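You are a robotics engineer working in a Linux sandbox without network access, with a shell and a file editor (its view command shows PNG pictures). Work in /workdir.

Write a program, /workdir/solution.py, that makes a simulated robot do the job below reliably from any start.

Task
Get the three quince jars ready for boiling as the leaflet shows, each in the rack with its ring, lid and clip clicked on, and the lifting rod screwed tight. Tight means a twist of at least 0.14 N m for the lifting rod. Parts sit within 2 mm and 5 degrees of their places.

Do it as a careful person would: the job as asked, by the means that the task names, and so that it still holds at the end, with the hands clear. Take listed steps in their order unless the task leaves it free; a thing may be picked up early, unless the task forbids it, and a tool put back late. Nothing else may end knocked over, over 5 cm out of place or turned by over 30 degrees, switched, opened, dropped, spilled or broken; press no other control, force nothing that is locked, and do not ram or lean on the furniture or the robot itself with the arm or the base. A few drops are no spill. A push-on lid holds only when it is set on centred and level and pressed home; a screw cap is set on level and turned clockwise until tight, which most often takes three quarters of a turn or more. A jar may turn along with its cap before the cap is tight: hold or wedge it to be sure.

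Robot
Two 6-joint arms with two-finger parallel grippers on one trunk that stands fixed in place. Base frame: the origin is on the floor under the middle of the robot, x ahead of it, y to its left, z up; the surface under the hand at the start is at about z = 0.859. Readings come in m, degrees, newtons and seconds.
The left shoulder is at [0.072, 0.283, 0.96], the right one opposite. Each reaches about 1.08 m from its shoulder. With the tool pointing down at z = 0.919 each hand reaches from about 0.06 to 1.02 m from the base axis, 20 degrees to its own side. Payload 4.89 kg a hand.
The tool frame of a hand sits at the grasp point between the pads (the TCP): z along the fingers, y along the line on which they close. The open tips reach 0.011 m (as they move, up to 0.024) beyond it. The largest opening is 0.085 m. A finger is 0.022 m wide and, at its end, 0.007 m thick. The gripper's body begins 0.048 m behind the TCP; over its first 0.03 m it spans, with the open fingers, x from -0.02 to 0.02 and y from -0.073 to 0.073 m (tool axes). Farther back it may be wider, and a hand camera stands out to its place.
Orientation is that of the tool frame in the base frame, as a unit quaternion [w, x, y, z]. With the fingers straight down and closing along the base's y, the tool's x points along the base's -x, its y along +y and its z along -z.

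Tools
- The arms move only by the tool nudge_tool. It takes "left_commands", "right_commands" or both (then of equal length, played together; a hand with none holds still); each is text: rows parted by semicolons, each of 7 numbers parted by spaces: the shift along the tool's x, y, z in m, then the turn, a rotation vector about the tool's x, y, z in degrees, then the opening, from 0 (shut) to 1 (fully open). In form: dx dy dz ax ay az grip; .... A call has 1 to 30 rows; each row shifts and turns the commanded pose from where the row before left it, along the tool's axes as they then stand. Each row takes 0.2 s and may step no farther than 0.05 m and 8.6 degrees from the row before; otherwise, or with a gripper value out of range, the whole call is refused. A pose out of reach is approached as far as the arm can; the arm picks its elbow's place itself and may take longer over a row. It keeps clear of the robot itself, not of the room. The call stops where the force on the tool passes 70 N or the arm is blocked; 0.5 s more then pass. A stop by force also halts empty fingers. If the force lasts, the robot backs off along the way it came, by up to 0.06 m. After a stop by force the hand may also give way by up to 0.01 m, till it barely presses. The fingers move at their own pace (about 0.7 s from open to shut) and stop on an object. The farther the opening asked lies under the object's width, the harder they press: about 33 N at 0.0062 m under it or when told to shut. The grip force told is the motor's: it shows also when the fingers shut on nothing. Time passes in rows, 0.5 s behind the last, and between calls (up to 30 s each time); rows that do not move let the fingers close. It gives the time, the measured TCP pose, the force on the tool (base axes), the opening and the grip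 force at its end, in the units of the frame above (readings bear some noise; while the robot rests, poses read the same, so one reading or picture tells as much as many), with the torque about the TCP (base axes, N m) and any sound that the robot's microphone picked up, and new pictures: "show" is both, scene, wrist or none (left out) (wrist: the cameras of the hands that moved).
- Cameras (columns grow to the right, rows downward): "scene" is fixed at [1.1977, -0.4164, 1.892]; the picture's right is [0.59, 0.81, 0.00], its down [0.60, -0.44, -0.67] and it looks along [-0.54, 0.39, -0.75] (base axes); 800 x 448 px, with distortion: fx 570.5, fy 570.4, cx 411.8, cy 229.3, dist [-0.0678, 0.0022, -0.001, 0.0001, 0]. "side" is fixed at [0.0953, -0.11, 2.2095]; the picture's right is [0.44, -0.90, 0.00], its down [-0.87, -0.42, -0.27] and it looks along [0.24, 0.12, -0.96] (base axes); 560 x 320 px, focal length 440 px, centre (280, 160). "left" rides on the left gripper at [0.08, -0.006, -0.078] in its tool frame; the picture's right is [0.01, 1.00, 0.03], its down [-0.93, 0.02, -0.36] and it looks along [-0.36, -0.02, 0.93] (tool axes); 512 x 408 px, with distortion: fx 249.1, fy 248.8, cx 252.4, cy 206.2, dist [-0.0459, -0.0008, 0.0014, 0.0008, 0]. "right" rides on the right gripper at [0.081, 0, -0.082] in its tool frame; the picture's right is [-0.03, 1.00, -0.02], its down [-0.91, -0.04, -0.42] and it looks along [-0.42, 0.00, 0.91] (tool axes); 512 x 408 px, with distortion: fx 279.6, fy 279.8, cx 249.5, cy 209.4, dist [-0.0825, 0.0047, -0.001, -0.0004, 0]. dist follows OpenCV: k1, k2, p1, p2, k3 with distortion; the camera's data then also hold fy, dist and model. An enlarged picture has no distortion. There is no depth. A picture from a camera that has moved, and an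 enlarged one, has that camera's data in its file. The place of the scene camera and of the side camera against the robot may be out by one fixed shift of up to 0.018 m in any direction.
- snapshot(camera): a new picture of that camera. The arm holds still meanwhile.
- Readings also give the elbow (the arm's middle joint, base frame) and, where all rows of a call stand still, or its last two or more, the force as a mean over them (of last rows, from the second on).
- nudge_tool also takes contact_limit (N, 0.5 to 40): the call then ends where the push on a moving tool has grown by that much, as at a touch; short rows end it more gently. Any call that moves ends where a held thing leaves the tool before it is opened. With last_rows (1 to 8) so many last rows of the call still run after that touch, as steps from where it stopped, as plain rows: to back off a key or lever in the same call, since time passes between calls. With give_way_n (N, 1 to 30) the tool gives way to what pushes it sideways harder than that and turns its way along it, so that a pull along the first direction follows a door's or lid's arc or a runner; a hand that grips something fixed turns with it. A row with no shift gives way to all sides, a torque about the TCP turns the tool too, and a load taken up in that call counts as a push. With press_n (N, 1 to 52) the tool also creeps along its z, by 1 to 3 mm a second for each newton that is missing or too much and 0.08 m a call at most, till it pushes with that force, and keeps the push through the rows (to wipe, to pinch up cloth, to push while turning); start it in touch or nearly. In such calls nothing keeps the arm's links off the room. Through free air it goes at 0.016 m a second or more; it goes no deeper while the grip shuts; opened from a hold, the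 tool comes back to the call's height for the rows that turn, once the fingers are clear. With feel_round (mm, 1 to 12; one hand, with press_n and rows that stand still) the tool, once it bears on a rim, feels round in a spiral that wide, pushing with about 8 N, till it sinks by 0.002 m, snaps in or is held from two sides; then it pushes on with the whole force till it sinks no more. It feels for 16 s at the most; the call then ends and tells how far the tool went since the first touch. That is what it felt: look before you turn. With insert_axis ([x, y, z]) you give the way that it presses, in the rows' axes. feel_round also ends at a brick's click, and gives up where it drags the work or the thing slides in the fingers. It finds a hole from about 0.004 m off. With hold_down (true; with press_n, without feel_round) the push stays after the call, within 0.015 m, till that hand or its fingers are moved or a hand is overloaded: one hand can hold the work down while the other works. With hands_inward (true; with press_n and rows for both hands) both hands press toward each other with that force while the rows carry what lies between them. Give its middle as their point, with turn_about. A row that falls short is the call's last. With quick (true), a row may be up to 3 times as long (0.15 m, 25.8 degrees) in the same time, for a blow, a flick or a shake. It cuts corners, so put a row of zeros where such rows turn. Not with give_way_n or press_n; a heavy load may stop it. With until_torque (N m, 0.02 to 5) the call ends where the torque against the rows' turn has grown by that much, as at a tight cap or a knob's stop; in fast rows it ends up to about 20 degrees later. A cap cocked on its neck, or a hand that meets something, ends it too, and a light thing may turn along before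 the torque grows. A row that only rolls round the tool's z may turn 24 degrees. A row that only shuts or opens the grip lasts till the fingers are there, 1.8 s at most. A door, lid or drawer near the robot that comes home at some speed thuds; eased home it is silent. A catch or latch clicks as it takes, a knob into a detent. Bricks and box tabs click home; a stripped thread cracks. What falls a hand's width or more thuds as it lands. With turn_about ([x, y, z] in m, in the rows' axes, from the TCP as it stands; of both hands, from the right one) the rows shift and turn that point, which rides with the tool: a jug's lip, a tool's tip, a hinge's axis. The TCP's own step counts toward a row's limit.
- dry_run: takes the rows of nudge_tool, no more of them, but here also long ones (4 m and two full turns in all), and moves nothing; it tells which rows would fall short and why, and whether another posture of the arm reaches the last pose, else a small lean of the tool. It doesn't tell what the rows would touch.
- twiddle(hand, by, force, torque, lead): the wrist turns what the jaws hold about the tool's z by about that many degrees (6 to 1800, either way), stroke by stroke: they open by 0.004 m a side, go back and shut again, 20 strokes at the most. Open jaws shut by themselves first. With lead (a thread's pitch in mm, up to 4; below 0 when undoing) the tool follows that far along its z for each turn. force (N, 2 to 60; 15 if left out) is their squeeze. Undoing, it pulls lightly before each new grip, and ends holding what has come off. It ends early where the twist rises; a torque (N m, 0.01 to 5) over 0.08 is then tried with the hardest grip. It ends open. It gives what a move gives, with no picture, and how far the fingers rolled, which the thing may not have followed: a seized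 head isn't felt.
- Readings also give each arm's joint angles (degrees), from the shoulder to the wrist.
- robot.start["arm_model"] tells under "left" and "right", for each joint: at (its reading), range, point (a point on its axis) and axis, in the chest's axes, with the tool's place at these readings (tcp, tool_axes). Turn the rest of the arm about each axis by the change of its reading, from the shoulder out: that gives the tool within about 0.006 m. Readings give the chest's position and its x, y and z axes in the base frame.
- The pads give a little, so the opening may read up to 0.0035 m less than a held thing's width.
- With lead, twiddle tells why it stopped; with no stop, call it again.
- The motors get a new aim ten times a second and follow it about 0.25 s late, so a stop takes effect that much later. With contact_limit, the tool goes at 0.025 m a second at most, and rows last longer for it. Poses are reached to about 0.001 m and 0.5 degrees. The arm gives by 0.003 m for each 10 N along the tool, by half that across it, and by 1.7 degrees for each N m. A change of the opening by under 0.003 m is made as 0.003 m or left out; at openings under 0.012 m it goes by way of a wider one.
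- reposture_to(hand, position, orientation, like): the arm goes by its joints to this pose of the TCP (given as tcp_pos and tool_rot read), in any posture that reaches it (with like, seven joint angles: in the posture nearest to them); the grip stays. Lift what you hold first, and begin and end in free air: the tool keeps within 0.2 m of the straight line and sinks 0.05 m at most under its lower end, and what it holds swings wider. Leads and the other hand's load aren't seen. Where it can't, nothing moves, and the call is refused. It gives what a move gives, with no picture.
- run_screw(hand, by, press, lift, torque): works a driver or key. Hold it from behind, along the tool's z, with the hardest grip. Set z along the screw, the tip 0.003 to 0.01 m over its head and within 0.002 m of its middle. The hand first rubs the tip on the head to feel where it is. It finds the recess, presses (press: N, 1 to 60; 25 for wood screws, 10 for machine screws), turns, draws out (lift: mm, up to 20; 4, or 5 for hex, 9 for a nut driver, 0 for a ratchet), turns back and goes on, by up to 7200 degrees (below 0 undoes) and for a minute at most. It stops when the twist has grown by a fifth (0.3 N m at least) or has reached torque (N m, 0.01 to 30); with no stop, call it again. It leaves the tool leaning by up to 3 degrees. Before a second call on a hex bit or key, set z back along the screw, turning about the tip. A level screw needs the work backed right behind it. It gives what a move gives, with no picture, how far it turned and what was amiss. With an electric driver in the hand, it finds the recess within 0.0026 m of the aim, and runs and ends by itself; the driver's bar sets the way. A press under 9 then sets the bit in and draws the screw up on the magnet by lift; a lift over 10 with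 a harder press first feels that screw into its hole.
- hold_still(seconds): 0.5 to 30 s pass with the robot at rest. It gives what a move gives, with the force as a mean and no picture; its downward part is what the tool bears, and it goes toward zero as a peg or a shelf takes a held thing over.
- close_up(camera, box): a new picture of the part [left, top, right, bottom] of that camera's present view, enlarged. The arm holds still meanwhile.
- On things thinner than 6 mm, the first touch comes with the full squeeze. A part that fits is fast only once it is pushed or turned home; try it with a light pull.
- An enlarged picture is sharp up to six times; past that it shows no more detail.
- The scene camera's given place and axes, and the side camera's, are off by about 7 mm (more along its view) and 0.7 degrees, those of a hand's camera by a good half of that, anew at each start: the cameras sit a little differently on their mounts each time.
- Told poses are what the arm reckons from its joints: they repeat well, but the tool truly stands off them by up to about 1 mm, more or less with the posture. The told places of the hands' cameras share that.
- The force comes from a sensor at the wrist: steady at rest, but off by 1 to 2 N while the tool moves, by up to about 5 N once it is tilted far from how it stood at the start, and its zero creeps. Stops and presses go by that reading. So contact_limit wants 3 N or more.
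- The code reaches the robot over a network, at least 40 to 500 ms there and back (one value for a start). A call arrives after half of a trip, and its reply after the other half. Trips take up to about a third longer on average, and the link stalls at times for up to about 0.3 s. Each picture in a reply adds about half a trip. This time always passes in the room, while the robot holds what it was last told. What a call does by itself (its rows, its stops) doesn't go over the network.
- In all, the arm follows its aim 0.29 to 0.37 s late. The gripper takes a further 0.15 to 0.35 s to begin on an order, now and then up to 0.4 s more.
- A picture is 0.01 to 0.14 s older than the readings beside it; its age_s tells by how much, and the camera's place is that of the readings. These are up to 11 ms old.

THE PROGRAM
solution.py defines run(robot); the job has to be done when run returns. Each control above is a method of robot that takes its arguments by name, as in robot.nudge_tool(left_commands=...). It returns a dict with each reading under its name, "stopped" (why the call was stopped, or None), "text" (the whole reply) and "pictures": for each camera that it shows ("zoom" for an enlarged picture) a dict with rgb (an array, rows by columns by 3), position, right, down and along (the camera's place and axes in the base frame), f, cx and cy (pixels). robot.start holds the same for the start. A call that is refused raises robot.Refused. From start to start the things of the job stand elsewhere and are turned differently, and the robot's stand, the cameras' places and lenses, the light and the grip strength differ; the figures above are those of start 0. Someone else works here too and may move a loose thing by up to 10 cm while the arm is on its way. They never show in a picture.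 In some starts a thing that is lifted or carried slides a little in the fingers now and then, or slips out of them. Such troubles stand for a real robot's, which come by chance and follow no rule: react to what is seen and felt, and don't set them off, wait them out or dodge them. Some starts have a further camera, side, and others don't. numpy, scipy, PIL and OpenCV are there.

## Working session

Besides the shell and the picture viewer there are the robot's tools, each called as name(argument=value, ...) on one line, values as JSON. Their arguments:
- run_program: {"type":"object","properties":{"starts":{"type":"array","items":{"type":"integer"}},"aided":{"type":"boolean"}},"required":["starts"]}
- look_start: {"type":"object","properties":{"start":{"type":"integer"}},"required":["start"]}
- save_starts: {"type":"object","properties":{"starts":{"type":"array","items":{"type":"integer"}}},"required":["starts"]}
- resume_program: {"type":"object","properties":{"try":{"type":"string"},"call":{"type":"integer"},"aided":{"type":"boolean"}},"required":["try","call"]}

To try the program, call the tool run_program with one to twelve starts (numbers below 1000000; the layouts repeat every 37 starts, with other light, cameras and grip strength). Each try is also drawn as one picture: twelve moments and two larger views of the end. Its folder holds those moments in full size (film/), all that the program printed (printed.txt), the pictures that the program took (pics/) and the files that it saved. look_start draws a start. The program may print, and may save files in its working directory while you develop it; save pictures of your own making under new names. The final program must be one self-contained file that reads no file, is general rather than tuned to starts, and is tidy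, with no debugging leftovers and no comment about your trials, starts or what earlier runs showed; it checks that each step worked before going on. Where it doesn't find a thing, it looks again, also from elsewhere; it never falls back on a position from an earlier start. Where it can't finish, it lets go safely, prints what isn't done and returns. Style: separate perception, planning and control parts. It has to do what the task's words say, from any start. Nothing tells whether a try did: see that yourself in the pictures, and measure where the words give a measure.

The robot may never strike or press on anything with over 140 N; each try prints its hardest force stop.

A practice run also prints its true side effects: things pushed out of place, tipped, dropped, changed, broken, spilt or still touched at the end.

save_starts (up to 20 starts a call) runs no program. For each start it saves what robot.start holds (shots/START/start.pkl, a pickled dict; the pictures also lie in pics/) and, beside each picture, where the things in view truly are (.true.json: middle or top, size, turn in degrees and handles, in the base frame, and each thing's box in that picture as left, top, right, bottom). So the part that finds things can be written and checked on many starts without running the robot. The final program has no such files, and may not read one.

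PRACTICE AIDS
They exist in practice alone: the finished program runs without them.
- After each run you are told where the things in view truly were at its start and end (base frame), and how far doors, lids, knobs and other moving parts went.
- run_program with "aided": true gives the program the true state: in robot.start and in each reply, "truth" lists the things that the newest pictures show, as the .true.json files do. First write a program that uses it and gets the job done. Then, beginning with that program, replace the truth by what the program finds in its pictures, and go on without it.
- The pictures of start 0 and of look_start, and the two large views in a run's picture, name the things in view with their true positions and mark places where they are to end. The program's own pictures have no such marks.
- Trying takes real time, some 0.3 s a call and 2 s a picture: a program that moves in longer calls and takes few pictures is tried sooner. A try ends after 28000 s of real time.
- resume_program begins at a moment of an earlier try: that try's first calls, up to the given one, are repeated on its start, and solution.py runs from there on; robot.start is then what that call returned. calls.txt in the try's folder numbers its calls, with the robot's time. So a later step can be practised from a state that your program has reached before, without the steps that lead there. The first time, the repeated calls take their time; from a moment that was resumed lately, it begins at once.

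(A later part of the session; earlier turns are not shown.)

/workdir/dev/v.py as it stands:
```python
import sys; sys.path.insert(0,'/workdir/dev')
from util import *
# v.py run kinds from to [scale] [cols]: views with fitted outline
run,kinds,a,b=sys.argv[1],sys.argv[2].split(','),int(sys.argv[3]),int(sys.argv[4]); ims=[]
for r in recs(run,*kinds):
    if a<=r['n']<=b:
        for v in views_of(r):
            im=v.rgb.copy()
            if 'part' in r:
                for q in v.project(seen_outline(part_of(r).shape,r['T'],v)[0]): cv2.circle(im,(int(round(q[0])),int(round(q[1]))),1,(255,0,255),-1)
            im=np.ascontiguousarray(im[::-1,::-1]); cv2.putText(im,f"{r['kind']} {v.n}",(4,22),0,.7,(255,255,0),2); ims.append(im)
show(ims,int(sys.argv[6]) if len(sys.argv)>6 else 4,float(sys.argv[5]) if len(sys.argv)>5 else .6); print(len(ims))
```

```bash
cd /workdir; cat dev/ed.py; cat dev/res.py; cat dev/src/e_fit.py
```

```text
def sub(p,*pairs):
    p=p if p.startswith('/') else '/workdir/dev/src/'+p; s=open(p).read()
    for a,b in zip(pairs[::2],pairs[1::2]):
        assert s.count(a)==1,(p,a,s.count(a)); s=s.replace(a,b)
    open(p,'w').write(s)
def span(p,a,b,new):
    """replace from a up to (not including) b"""
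    p=p if p.startswith('/') else '/workdir/dev/src/'+p; s=open(p).read(); assert s.count(a)==1,(p,a,s.count(a))
    i=s.index(a); j=s.index(b,i+1) if b else len(s); open(p,'w').write(s[:i]+new+s[j:])
import sys,re,json
# res.py run:call ...  -> dev/resume.json
out=[]
for a in sys.argv[1:]:
    run,call=a.split(':'); t=[float(m[2]) for l in open(f'/workdir/runs/{run}/log.txt') if (m:=re.match(r'#(\d+) \S+ t=([\d.]+)',l)) and int(m[1])<=int(call)][-1]; out.append([run,int(call),t])
json.dump(out,open('/workdir/dev/resume.json','w')); print(out)
# ======================================================================================
# Perception: finding the parts and fitting their outlines to the edges in the pictures
# ======================================================================================

def seen_outline(shape, T, view):
    """The edge points of a part that this view can show, and the directions across them."""
    points, tangents = shape.outline(apply(inverse(T), view.eye))
    points = apply(T, points)
    across = np.cross(unit(points - view.eye), tangents @ T[:3, :3].T)
    shows = (norm(across) > 0.25) & view.inside(view.project(points), 3)
    if shows.any() and not sample(view.free, view.project(points[shows])[None]).all():
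        shows &= ~hidden(view.eye, view.blockers, points)
    return points[shows], unit(across[shows])


def edge_offsets(view, points, across, reach):
    """For each point, how far off the likeliest edge lies, and how distinct that is (0 to 1)."""
    pixel = view.pixel_size(points.mean(0))
    reach = np.hypot(reach, pixel)
    steps = np.arange(-int(2 * reach / pixel) - 2, int(2 * reach / pixel) + 3)
    pixels = view.project(points)
    normal = view.project(points + across * pixel) - pixels
    field = sample(view.edges, pixels[:, None] + normal[:, None] * steps[:, None])
    double = 2 * np.arctan2(normal[:, 1:], normal[:, :1])
    strength = np.sqrt(np.maximum(2 * (field[..., 0] * np.cos(double) + field[..., 1] * np.sin(double))
                                  - norm(field), 0))
    before, here, after = strength[:, :-2], strength[:, 1:-1], strength[:, 2:]
    offsets = (steps[1:-1] + 0.5 * (after - before) / np.maximum(2 * here - before - after, 1e-6)) * pixel
    peaks = here * (here >= before) * (here > after)
    best = np.arange(len(points)), (peaks / (peaks + 1.5) * np.exp(-0.5 * (offsets / reach) ** 2)).argmax(1)
    return offsets[best] * (peaks[best] > 0), peaks[best] ** 2 / (peaks[best] ** 2 + 1)


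def agreement(shape, T, views):
    """The share of a part's outline that lies on edges in the views."""
    total, count = 0.0, 15.0
    for view in views:
        points, across = seen_outline(shape, T, view)
        if len(points):
            offsets, distinct = edge_offsets(view, points, across, 0.4 * MM)
            slack = np.hypot(0.6 * MM, 1.1 * view.pixel_size(T[:3, 3]))
            total, count = total + distinct @ np.exp(-(offsets / slack) ** 4), count + len(points)
    return total / count


def fit_outline(shape, T, views, reach=3 * MM, freedom=np.eye(6)):
    """Moves a part until its outline lies on the edges within reach. The rows of `freedom`
    are the shifts and turns (base axes, about its middle) that it may make."""
    basis = freedom * [1, 1, 1, 30, 30, 30]
    for reach in np.geomspace(reach, 0.4 * MM, 4 + int(1.5 * reach / MM)):
        middle = apply(T, shape.middle)
        equations = []
        for view in views:
            points, across = seen_outline(shape, T, view)
            if len(points):
                slack = np.hypot(0.6 * reach, 0.5 * view.pixel_size(middle))
                offsets, distinct = edge_offsets(view, points, across, reach)
                effect = np.c_[across, np.cross(points - middle, across)] @ basis.T
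                equations.append(np.c_[effect / slack, offsets / slack, distinct])
        if not equations:
            break
        equations = np.vstack(equations)
        effect, offsets, distinct = equations[:, :-2], equations[:, -2], equations[:, -1]
        change = np.zeros(len(basis))
        for _ in range(4):
            weighted = effect.T * distinct / (1 + (offsets - effect @ change) ** 2)
            change = np.linalg.solve(weighted @ effect + np.eye(len(basis)) / (2 * reach) ** 2,
                                     weighted @ offsets)
        change = change @ basis
        if shape.round:
            change[3:] -= T[:3, 2] * (T[:3, 2] @ change[3:])
        T = shifted(small_pose(change) @ shifted(T, -middle), middle)
    return T


def unspun(shape, T, model):
    """The pose, for a round part spun about its axis to be as like the model as it can."""
    return pose(axes(T[:3, 2], x=model[:3, 0]), T[:3, 3]) if shape.round else T


def best_fit(shape, T, views, reach=3 * MM):
    """Fits a part from several starts around T; returns the best (agreement, pose)."""
    def fitted(start, reach):
        result = unspun(shape, fit_outline(shape, start, views, reach), T)
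        return agreement(shape, result, views), result

    best = max(fitted(T, reach), fitted(T, MM), key=lambda fit: fit[0])
    tilt = np.degrees(4.5 * MM / norm(shape.cloud - shape.middle).max())
    for _ in range(3):
        middle = apply(best[1], shape.middle)
        sight = axes(views[0].eye - middle)
        starts = [shifted(best[1], unit(view.eye - middle) * side * by * MM)
                  for view, by in ((views[0], 4), (views[-1], 6)) for side in (1, -1)]
        starts += [turned(best[1], rot(sight @ way, tilt), middle) for way in (EX, EY, -EX, -EY)]
        rival = max((fitted(start, 1.2 * MM) for start in starts), key=lambda fit: fit[0])
        if rival[0] < best[0] + 0.005:
            break
        best = rival
    return best


def fit_held(shape, T, tool, views):
    """Fits a part that may have slid or swung between the pads; returns (agreement, pose)."""
    def best_of(*changes):
        fits = []
        for x, z, swing, twist in changes:
            R = rot(tool[:3, 1], swing) @ rot(tool[:3, 2], twist)
            start = shifted(turned(T, R, apply(tool, EZ * 15 * MM)), tool[:3, :3] @ [x, 0, z] * MM)
            fitted = unspun(shape, fit_outline(shape, start, views), T)
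            fits.append((agreement(shape, fitted, views) - 3 * apart(T, fitted, shape.cloud), fitted))
        return best_fit(shape, max(fits, key=lambda fit: fit[0])[1], views)

    near = best_of(*itertools.product((0, -7, 7), (0, -6, 6, 12, 18), (0, -8, 8, -17, 17, -28, 28), [0]),
                   *itertools.product([0], (0, 6), (0, -12, 12), (-8, 8)))
    if all(agreement(shape, near[1], [view]) > 0.3 for view in views):
        return near
    swings = [side * swing for swing in range(40, 91, 10) for side in (1, -1)]
    far = best_of(*itertools.product((0, -7, 7, -14, 14), (-6, 0, 6, 12), swings, [0]))
    return far if far[0] > near[0] + 0.1 else near


def colour_match(part, T, views, swatch=None):
    """How far the part's own colour stands out from its surroundings there, from 0 to 1."""
    def tint(view, points):
        return np.median(np.log(sample(view.rgb, view.project(points)[None])[0] + 20.0) @ part.tint)

    if part.tint is None:
        return 1.0
    inner = apply(T, part.swatch if swatch is None else swatch)
    outer = apply(T, part.swatch.mean(0)) + circle(0.042, n=24)
    contrasts = [tint(view, inner) - tint(view, outer) for view in views]
    return float(np.clip(np.median([0.0] + 2 * contrasts), 0, 1))


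def tab_shows(part, T, views):
    return part.tab is None or colour_match(part, T, views, part.tab) > 0.6


def turned_to_tab(part, T, views):
    """The pose, turned about the part's axis till the tab lies where its colour shows."""
    if tab_shows(part, T, views):
        return T
    poses = [T @ pose(rot(EZ, turn)) for turn in range(0, 360, 4)]
    matches = [colour_match(part, P, views, part.tab) for P in poses]
    return poses[ndimage.gaussian_filter1d(matches, 2, mode="wrap").argmax()]


def in_place(part, T, place, slew):
    """Whether the part lies level in this place, turned from it by `slew` at the most."""
    offset = part.middle(T) - part.middle(place)
    return (norm(offset[:2]) < 2.5 * MM and abs(offset[2]) < 2 * MM and angle_between(T[:3, 2], EZ) < 5
            and (part.shape.round or angle_between(T[:3, 0], place[:3, 0]) < slew))


def seated(part, place, views, slew):
    """Whether the views show such a part in this place."""
    score, T = best_fit(part.shape, place, views)
    return (score > 0.45 and in_place(part, T, place, slew)
            and any(colour_match(part, T, [view]) > 0.5 for view in views))


class EdgeVolume:
    """For each cell of the space over the table and each of eight directions, how well the
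    views agree that a level edge runs there."""

    CELL = 3 * MM
    LAYERS = 56
    RIM = 28
    HIGHEST = 0.1

    def __init__(self, views, low, high, table):
        self.views = views
        self.origin = np.array([*low, table]) - self.CELL * np.array([self.RIM, self.RIM, 0])
        size = 2 * (np.ceil((np.array(high) - low) / self.CELL).astype(int) + 2 * self.RIM)
        grain = self.CELL / 2
        plans = [self.plan_of(view, table, grain) for view in views]
        self.cells = np.zeros((8, self.LAYERS, size[1] // 2, size[0] // 2), np.uint8)
        for layer in range(self.LAYERS):
            total = np.zeros((size[1], size[0], 3), np.float32)
            for view, plan in zip(views, plans):
                shrink = 1 - layer * self.CELL / (view.eye[2] - table)
                corner = (view.eye - self.origin)[:2] / grain - shrink * (len(plan) // 2)
                a = np.clip(corner, 0, size - 1).astype(int)
                b = np.clip(corner + shrink * len(plan), a + 1, size).astype(int)
                total[a[1]:b[1], a[0]:b[0]] += cv2.warpAffine(
                    plan, np.c_[np.eye(2) * shrink, corner - a], tuple(b - a))
            x, y, count = cv2.split(total)
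            x, y = x / (count + 0.5), y / (count + 0.5)
            for k, (c, s, _) in enumerate(direction(np.arange(8) * 45.0)):
                level = np.clip(8 * (c * x + s * y), 0, 6).astype(np.uint8)
                self.cells[k, layer] = cv2.dilate(level, np.ones((3, 3)))[::2, ::2]

    @staticmethod
    def plan_of(view, table, grain):
        """The view's edges laid flat on the table around the point under the camera."""
        half = int(1.1 * (view.eye[2] - table) / grain)
        grid = (np.array([*(view.eye[:2] - half * grain), table]), EX * grain, EY * grain, [2 * half] * 2)
        blur = 0.4 * grain / view.pixel_size(view.on_plane(view.size / 2, table))
        field = edge_field(view.warp(cv2.GaussianBlur(view.rgb, (0, 0), blur), *grid), 0.5)
        valid = cv2.erode(view.warp(view.free, *grid), np.ones((5, 5))).astype(np.float32)
        return np.dstack([field * (valid / (norm(field) + 2))[..., None], valid])

    def matches(self, shape, R, spacing):
        """The best places, as (score, pose) and at least so far apart, for a part turned by R."""
        points, tangents = shape.outline(shape.middle + np.array([-0.05, 0.01, 0.3]) @ R)
        points, tangents = (points - shape.middle) @ R.T, tangents @ R.T
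        turns = np.round((heading(tangents.T) + 90) / 22.5).astype(int) % 8
        level = np.abs(tangents[:, 2]) < 0.75
        weights = np.cumsum(level / np.sqrt(np.bincount(turns, level)[turns] + 4))
        chosen = np.searchsorted(weights, (np.arange(42) + 0.5) / 42 * weights[-1])
        rise = -EZ * ((shape.cloud - shape.middle) @ R[2]).min()
        steps = np.round((points[chosen] + rise) / self.CELL).astype(int) + [self.RIM, self.RIM, 0]
        nz = min(int(self.HIGHEST / self.CELL) + 1, self.LAYERS - steps[:, 2].max())
        ny, nx = np.array(self.cells.shape[2:]) - 2 * self.RIM
        total = np.zeros((nz, ny, nx), np.uint8)
        for (x, y, z), k in zip(steps, turns[chosen]):
            total += self.cells[k, z:z + nz, y:y + ny, x:x + nx]
        best, found = total.max(0), []
        around = cv2.dilate(best, cv2.circle(np.zeros((11, 11), np.uint8), (5, 5), 5, 1))
        best = cv2.subtract(best, around // 2)
        for _ in range(8):
            _, score, _, (x, y) = cv2.minMaxLoc(best)
            place = self.origin + self.CELL * np.array([x + self.RIM, y + self.RIM, total[:, y, x].argmax()])
            found.append((score / 252, pose(R, place + rise - R @ shape.middle)))
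            cv2.circle(best, (x, y), round(spacing / self.CELL), 0, -1)
        return found

    def find(self, part, count, spacing, taken):
        """So many likely poses of such parts, as (quality, pose) and the best first, leaving out
        the `taken` places. Up to six may lie closer together than `spacing`."""
        shape, tried, found = part.shape, [], []
        matches = [match for R in part.rests for match in self.matches(shape, R, spacing)]
        for score, T in sorted(matches, key=lambda match: -match[0]):
            middle = part.middle(T)
            if len(tried) == count:
                break
            if (sum(norm(middle - other) < spacing for other in tried) < 6
                    and all(norm(middle - other) > 0.012 for other in taken)):
                tried.append(middle)
                views = [view for view in self.views if view.inside(view.project(middle), 20)
                         and sample(view.free, view.project(middle)[None, None]).all()]
                views = sorted(views, key=lambda view: norm(view.eye - middle))[:6]
                T = fit_outline(shape, T, views)
                quality = (score + agreement(shape, T, views)) * (0.5 + 0.5 * colour_match(part, T, views))
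                if all(norm(part.middle(T) - other) > 0.012 for other in taken):
                    found.append((quality, T))
        return sorted(found, key=lambda entry: -entry[0])

    def guesses(self, part, place, taken):
        """For each of the likeliest such parts near the place, the different poses it may have."""
        found = [(quality - 4 * norm((part.middle(T) - place)[:2]), T)
                 for quality, T in self.find(part, 42, 0.009, taken) if quality > 0.55]
        groups = []
        for _, T in sorted(found, key=lambda entry: -entry[0]):
            group = next((g for g in groups if norm(part.middle(T) - part.middle(g[0])) < 0.025), [])
            if not group:
                groups.append(group)
            cloud = cKDTree(apply(T, part.shape.cloud))
            if all(cloud.query(apply(other, part.shape.cloud))[0].max() > 3 * MM for other in group):
                group.append(T)
        return [group[:8] for group in groups[:3]]


def surroundings(views, part, T, table, scale):
    """Points of what stands around a part, and of the board's face, from three views of it."""
    view, board = views[1], table + BOARD_HEIGHT * scale
    middle = apply(T, part.shape.middle)
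    own = cKDTree(view.project(apply(T, part.shape.cloud)))

    def foreign(points, margin):
        return points[own.query(view.project(points))[0] * view.pixel_size(middle) > margin]

    points = foreign(stereo_points(view, views[::2], 0.11, 0.45), 5 * MM)
    points = points[(points[:, 2] > board + 4 * MM) & (norm(points - middle) < 0.2)]
    points = points[cKDTree(points).query_ball_point(points, 6 * MM, return_length=True) > 4]
    x, y = np.mgrid[-27:28, -27:28].reshape(2, -1) * 3 * MM
    face = foreign(np.c_[x + middle[0], y + middle[1], np.full(len(x), board)], 3 * MM)
    blue = [sample(v.levels(1.0), v.project(face)[None])[0] @ [-1, 0, 1] > -0.05 for v in views]
    return np.vstack([points, face[np.all(blue, 0)]])
```

```bash
cd /workdir; for s in 123 130 98 100 107; do echo "== $s"; grep -h -e "-- block" runs/041_start$s/log.txt | sed 's/-- block //' | tr '\n' ';'; echo; done; grep -n "==\|!!" runs/041_start130/log.txt | sed -n '/== clip/,$p' | cut -c1-200 | grep -v "held\|lowered" | head -60
```

```text
== 123
[0.63] [0.122];[0.39] [0.142];[0.72] [0.04];[0.0] [0.41];[0.0] [0.311];[0.0] [0.496];[0.0] [0.375];[0.0] [0.441];[0.0] [0.517];[0.69] [0.083];[0.73] [0.063];[0.59] [0.152];[0.71] [0.077];[0.22] [0.262];
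== 130
[0.77] [0.148];[0.61] [0.145];[0.76] [0.108];[0.0] [0.424];[0.72] [0.184];[0.0] [0.332];[0.0] [0.517];[0.0] [0.544];[0.0] [0.577];[0.0] [0.453];[0.8] [0.134];[0.75] [0.038];[0.75] [0.049];[0.67] [0.172];[0.59] [0.039];[0.54] [0.039];[0.43] [0.098];
== 98
[0.54] [0.171];[0.63] [0.162];[0.81] [0.169];[0.0] [0.506];[0.0] [0.421];[0.0] [0.333];[0.0] [0.39];[0.0] [0.503];[0.0] [0.5];[0.79] [0.081];[0.69] [0.04];[0.74] [0.08];[0.72] [0.071];[0.77] [0.094];
== 100
[0.7] [0.062];[0.7] [0.06];[0.72] [0.067];[0.67] [0.153];[0.57] [0.152];[0.0] [0.411];[0.57] [0.198];[0.0] [0.325];[0.64] [0.198];[0.0] [0.499];[0.0] [0.4];[0.0] [0.323];[0.0] [0.552];[0.57] [0.144];[0.64] [0.205];[0.0] [0.22];[0.77] [0.092];[0.65] [0.205];[0.77] [0.053];[0.61] [0.08];
== 107
[0.71] [0.165];[0.77] [0.068];[0.58] [0.164];[0.0] [0.526];[0.0] [0.431];[0.0] [0.342];[0.0] [0.452];[0.0] [0.409];[0.0] [0.324];[0.86] [0.075];[0.17] [0.213];[0.0] [0.216];[0.75] [0.043];[0.59] [0.095];[0.72] [0.123];
749:== clip 2 call 571 cpu 172
750:== inspect left clip [0.5875, 0.2931, 0.8783]
763:== seen clip score 0.71 [0.62, 0.57, 0.6, 0.78, 0.75] col 1.00 at [0.588, 0.293, 0.879] tilt 90 yaw -72 ERR [-0.1, 0.0, -0.5] true tilt 90 yaw -73
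765:== grip cost 1.6 placing False w 60 open 76 lean 0 roll 17 room 11.3
769:== confirm [0.1, -0.1, 0.0]
777:== handover [0.4899, 0.1441, 1.0274] [0.0, -0.7073, -0.7069] True
823:== clip 1 call 627 cpu 196
824:== inspect left clip [0.4499, 0.1985, 0.8794]
837:== seen clip score 0.68 [0.6, 0.51, 0.54, 0.77, 0.73] col 1.00 at [0.45, 0.199, 0.88] tilt 90 yaw 161 ERR [0.2, -0.2, -0.4] true tilt 90 yaw 161
839:== grip cost 3.8 placing False w 3 open 12 lean 0 roll 84 room 3.4
843:== confirm [0.2, -0.1, 0.0]
850:!! SETBACK the clip was missed
852:== clip 1 call 649 cpu 203
853:== inspect left clip [0.571, 0.2052, 0.8784]
865:== seen clip score 0.71 [0.62, 0.58, 0.6, 0.8, 0.68] col 1.00 at [0.572, 0.205, 0.88] tilt 90 yaw -28 ERR [0.1, -0.2, -0.2] true tilt 90 yaw -28
867:== grip cost 3.1 placing False w 3 open 17 lean 0 roll 71 room 6.9
871:== confirm [-0.0, -0.0, 0.0]
881:== handover [0.49, 0.1442, 1.0259] [0.0, -0.7075, -0.7067] True
904:!! SETBACK the clip slipped out of the fingers
905:== clip 1 call 690 cpu 214
906:== inspect right clip [0.449, -0.0827, 1.008]
917:== seen clip score 0.71 [0.65, 0.63, 0.58, 0.75, 0.72] col 1.00 at [0.428, -0.022, 0.876] tilt 89 yaw 156 ERR [-0.3, -0.6, 0.3] true tilt 90 yaw -24
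919:== grip cost 3.1 placing False w 3 open 17 lean 0 roll 31 room 3.9
923:== confirm [0.2, 0.1, 0.0]
930:== handover [0.49, -0.2558, 1.0253] [0.0, 0.7045, -0.7097] True
982:== clip 0 call 749 cpu 233
983:== inspect right clip [0.5462, -0.071, 0.8808]
995:== seen clip score 0.27 [0.29, 0.32, 0.26, 0.19, 0.22] col 1.00 at [0.538, -0.081, 0.918] tilt 66 yaw -19 ERR [-2.4, -6.6, -22.9] true tilt 0 yaw 10
1000:== seen clip score 0.23 [0.21, 0.23, 0.26, 0.2, 0.17] col 1.00 at [0.502, -0.044, 0.866] tilt 92 yaw 46 ERR [-37.6, 30.1, -75.0] true tilt 0 yaw 10
1005:== seen clip score 0.20 [0.24, 0.2, 0.29, 0.12, 0.12] col 1.00 at [0.482, -0.085, 0.953] tilt 154 yaw -92 ERR [33.1, 6.4, 11.7] true tilt 0 yaw -170
1006:== nothing there
1007:== inspect left clip [0.4848, 0.0045, 0.8765]
1019:== seen clip score 0.28 [0.29, 0.28, 0.34, 0.23, 0.2] col 1.00 at [0.481, 0.001, 0.931] tilt 92 yaw -179 ERR [-59.1, 75.5, -10.2] true tilt 0 yaw 10
1024:== seen clip score 0.27 [0.33, 0.13, 0.44, 0.16, 0.23] col 1.00 at [0.415, -0.027, 0.884] tilt 161 yaw 71 ERR [-34.4, 64.0, -57.4] true tilt 0 yaw -170
1029:== seen clip score 0.22 [0.13, 0.16, 0.42, 0.23, 0.07] col 1.00 at [0.431, 0.005, 0.887] tilt 144 yaw -133 ERR [-18.1, 95.6, -54.3] true tilt 0 yaw -170
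1030:== nothing there
1031:== inspect left clip [0.4503, 0.1987, 0.8796]
1043:== seen clip score 0.69 [0.63, 0.52, 0.61, 0.76, 0.68] col 1.00 at [0.448, 0.198, 0.88] tilt 90 yaw 161 ERR [0.2, -0.6, -0.4] true tilt 90 yaw 161
1045:== grip cost 4.8 placing False w 3 open 17 lean 30 roll -76 room 0.3
1049:== confirm [0.3, 0.2, 0.0]
1055:!! SETBACK the clip was missed
1057:== clip 0 call 807 cpu 249
1058:== inspect left clip [0.4485, 0.1986, 0.8796]
1070:== seen clip score 0.69 [0.61, 0.56, 0.6, 0.76, 0.68] col 1.00 at [0.449, 0.198, 0.88] tilt 90 yaw 162 ERR [-0.2, 0.2, -0.3] true tilt 90 yaw 161
1072:== grip cost 5.5 placing False w 3 open 12 lean 30 roll -76 room 1.2
1076:== confirm [0.3, 0.1, 0.0]
1083:== handover [0.4896, 0.1444, 1.0413] [0.0, -0.8665, -0.4992] True
1135:== rod 3 call 867 cpu 269
1136:== inspect left rod [0.3725, 0.1911, 0.8879]
1149:== seen rod score 0.64 [0.48, 0.53, 0.62, 0.68, 0.65] col 1.00 at [0.378, 0.187, 0.88] tilt 92 yaw 53 ERR [0.1, 0.3, -0.4] true tilt 92 yaw -166
1151:== grip cost 2.3 placing False w 10 open 26 lean 0 roll 62 room 6.9
1155:== confirm [0.0, -0.0, 0.0]
1164:== handover [0.4897, 0.1442, 1.0823] [0.0, -0.7163, -0.6978] True
```

```bash
cd /workdir; sed -n '839,850p;1045,1055p;1072,1083p' runs/041_start130/log.txt | cut -c1-230; python3 dev/v.py 041_start130 sighting 628 645 0.8 3
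```

```text
== grip cost 3.8 placing False w 3 open 12 lean 0 roll 84 room 3.4
#640 [1789s] t=1157.4 nudge_tool {'left_commands': 6} p=[0.4213, 0.1977, 1.0] F=[-0.6, -0.8, 0.1] M=[0.11, -0.09, 0.0] w=0.0125 ff=0.2
#641 [1791s] t=1160.4 nudge_tool {'left_commands': 3, 'contact_limit': 4} p=[0.4209, 0.1979, 0.9436] F=[-0.9, -0.8, 0.9] M=[0.12, -0.13, 0.01] w=0.0125 ff=0.0
#642 [1792s] t=None close_up {'camera': 'left', 'box': [114, 192, 319, 355]}
== confirm [0.2, -0.1, 0.0]
#643 [1794s] t=1162.6 nudge_tool {'left_commands': 3, 'contact_limit': 4} p=[0.421, 0.1979, 0.916] F=[0.1, 0.2, 0.8] M=[-0.03, 0.01, 0.01] w=0.0125 ff=0.2
#644 [1797s] t=1164.6 nudge_tool {'left_commands': 6, 'contact_limit': 4} p=[0.4214, 0.1981, 0.907] F=[-0.2, 0.1, 0.8] M=[0.1, -0.02, 0.01] w=0.0125 ff=0.4 STOP: stopped in row 6 (left hand): the force on the tool changed by as mu
#645 [1798s] t=1165.5 nudge_tool {'left_commands': 1} p=[0.4213, 0.1979, 0.9083] F=[-0.3, -0.7, 0.4] M=[0.11, -0.04, 0.01] w=0.0125 ff=0.1
#646 [1800s] t=1167.1 nudge_tool {'left_commands': 1} p=[0.4218, 0.1977, 0.9093] F=[0.4, -0.7, 3.2] M=[0.12, 0.04, -0.01] w=0.0 ff=23.6
#647 [1804s] t=1168.5 nudge_tool {'left_commands': 1} p=[0.4217, 0.1979, 0.9084] F=[-0.4, -0.6, 0.6] M=[0.09, -0.06, 0.01] w=0.0119 ff=0.0
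#648 [1806s] t=1170.2 nudge_tool {'left_commands': 5} p=[0.4211, 0.198, 0.948] F=[0.1, -0.5, -0.5] M=[0.07, 0.01, -0.01] w=0.0119 ff=0.0
!! SETBACK the clip was missed
== grip cost 4.8 placing False w 3 open 17 lean 30 roll -76 room 0.3
#799 [2320s] t=1534.3 nudge_tool {'left_commands': 26} p=[0.3962, 0.1307, 1.0029] F=[-0.5, -0.5, 0.6] M=[0.01, -0.08, 0.0] w=0.0168 ff=0.1
#800 [2323s] t=1538.2 nudge_tool {'left_commands': 4, 'contact_limit': 4} p=[0.4088, 0.1671, 0.9359] F=[-0.1, -1.5, 1.1] M=[0.09, -0.03, 0.02] w=0.0168 ff=0.0
#801 [2324s] t=None close_up {'camera': 'left', 'box': [220, 152, 426, 316]}
== confirm [0.3, 0.2, 0.0]
#802 [2326s] t=1540.4 nudge_tool {'left_commands': 3, 'contact_limit': 4} p=[0.4134, 0.1808, 0.9112] F=[-0.1, -0.8, 0.9] M=[0.02, -0.03, 0.02] w=0.0168 ff=0.1
#803 [2328s] t=1542.3 nudge_tool {'left_commands': 6, 'contact_limit': 4} p=[0.4148, 0.1862, 0.9008] F=[-0.2, -1.4, 1.0] M=[0.1, -0.04, 0.03] w=0.0168 ff=0.1
#804 [2331s] t=1543.7 nudge_tool {'left_commands': 1} p=[0.4148, 0.1862, 0.9009] F=[-0.8, -1.0, 1.3] M=[0.07, 0.0, 0.05] w=0.0076 ff=34.1
#805 [2334s] t=1545.0 nudge_tool {'left_commands': 1} p=[0.4148, 0.1862, 0.9009] F=[-0.2, -0.8, 1.2] M=[0.01, -0.03, 0.01] w=0.0168 ff=0.0
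#806 [2336s] t=1546.8 nudge_tool {'left_commands': 5} p=[0.409, 0.1675, 0.9357] F=[-0.4, -0.5, 0.5] M=[0.02, -0.07, -0.01] w=0.0168 ff=0.2
!! SETBACK the clip was missed
== grip cost 5.5 placing False w 3 open 12 lean 30 roll -76 room 1.2
#819 [2377s] t=1582.1 nudge_tool {'left_commands': 26} p=[0.3976, 0.1326, 1.003] F=[0.3, -0.9, 1.2] M=[0.03, 0.04, 0.06] w=0.0125 ff=0.0
#820 [2380s] t=1586.0 nudge_tool {'left_commands': 4, 'contact_limit': 4} p=[0.4101, 0.1701, 0.9359] F=[0.2, -0.9, 1.2] M=[0.02, 0.01, 0.04] w=0.0125 ff=0.0
#821 [2381s] t=None close_up {'camera': 'left', 'box': [221, 159, 428, 324]}
== confirm [0.3, 0.1, 0.0]
#822 [2383s] t=1588.2 nudge_tool {'left_commands': 3, 'contact_limit': 4} p=[0.4149, 0.1841, 0.9112] F=[0.0, -0.7, 0.8] M=[0.01, -0.02, 0.02] w=0.0125 ff=0.1
#823 [2385s] t=1590.1 nudge_tool {'left_commands': 6, 'contact_limit': 4} p=[0.4162, 0.1895, 0.9007] F=[-0.4, -1.2, 1.0] M=[0.08, -0.01, 0.02] w=0.0129 ff=0.5
#824 [2388s] t=1591.5 nudge_tool {'left_commands': 1} p=[0.4163, 0.1897, 0.9011] F=[1.1, 0.6, 1.9] M=[0.08, 0.03, 0.08] w=0.0026 ff=28.4
#825 [2392s] t=1594.1 nudge_tool {'left_commands': 9} p=[0.4158, 0.1893, 1.0329] F=[-0.1, -0.8, 0.5] M=[0.05, -0.03, -0.01] w=0.0026 ff=28.5
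-- placing right 0.2646 0
-- placing left 0.3651 0
== handover [0.4896, 0.1444, 1.0413] [0.0, -0.8665, -0.4992] True
5
```

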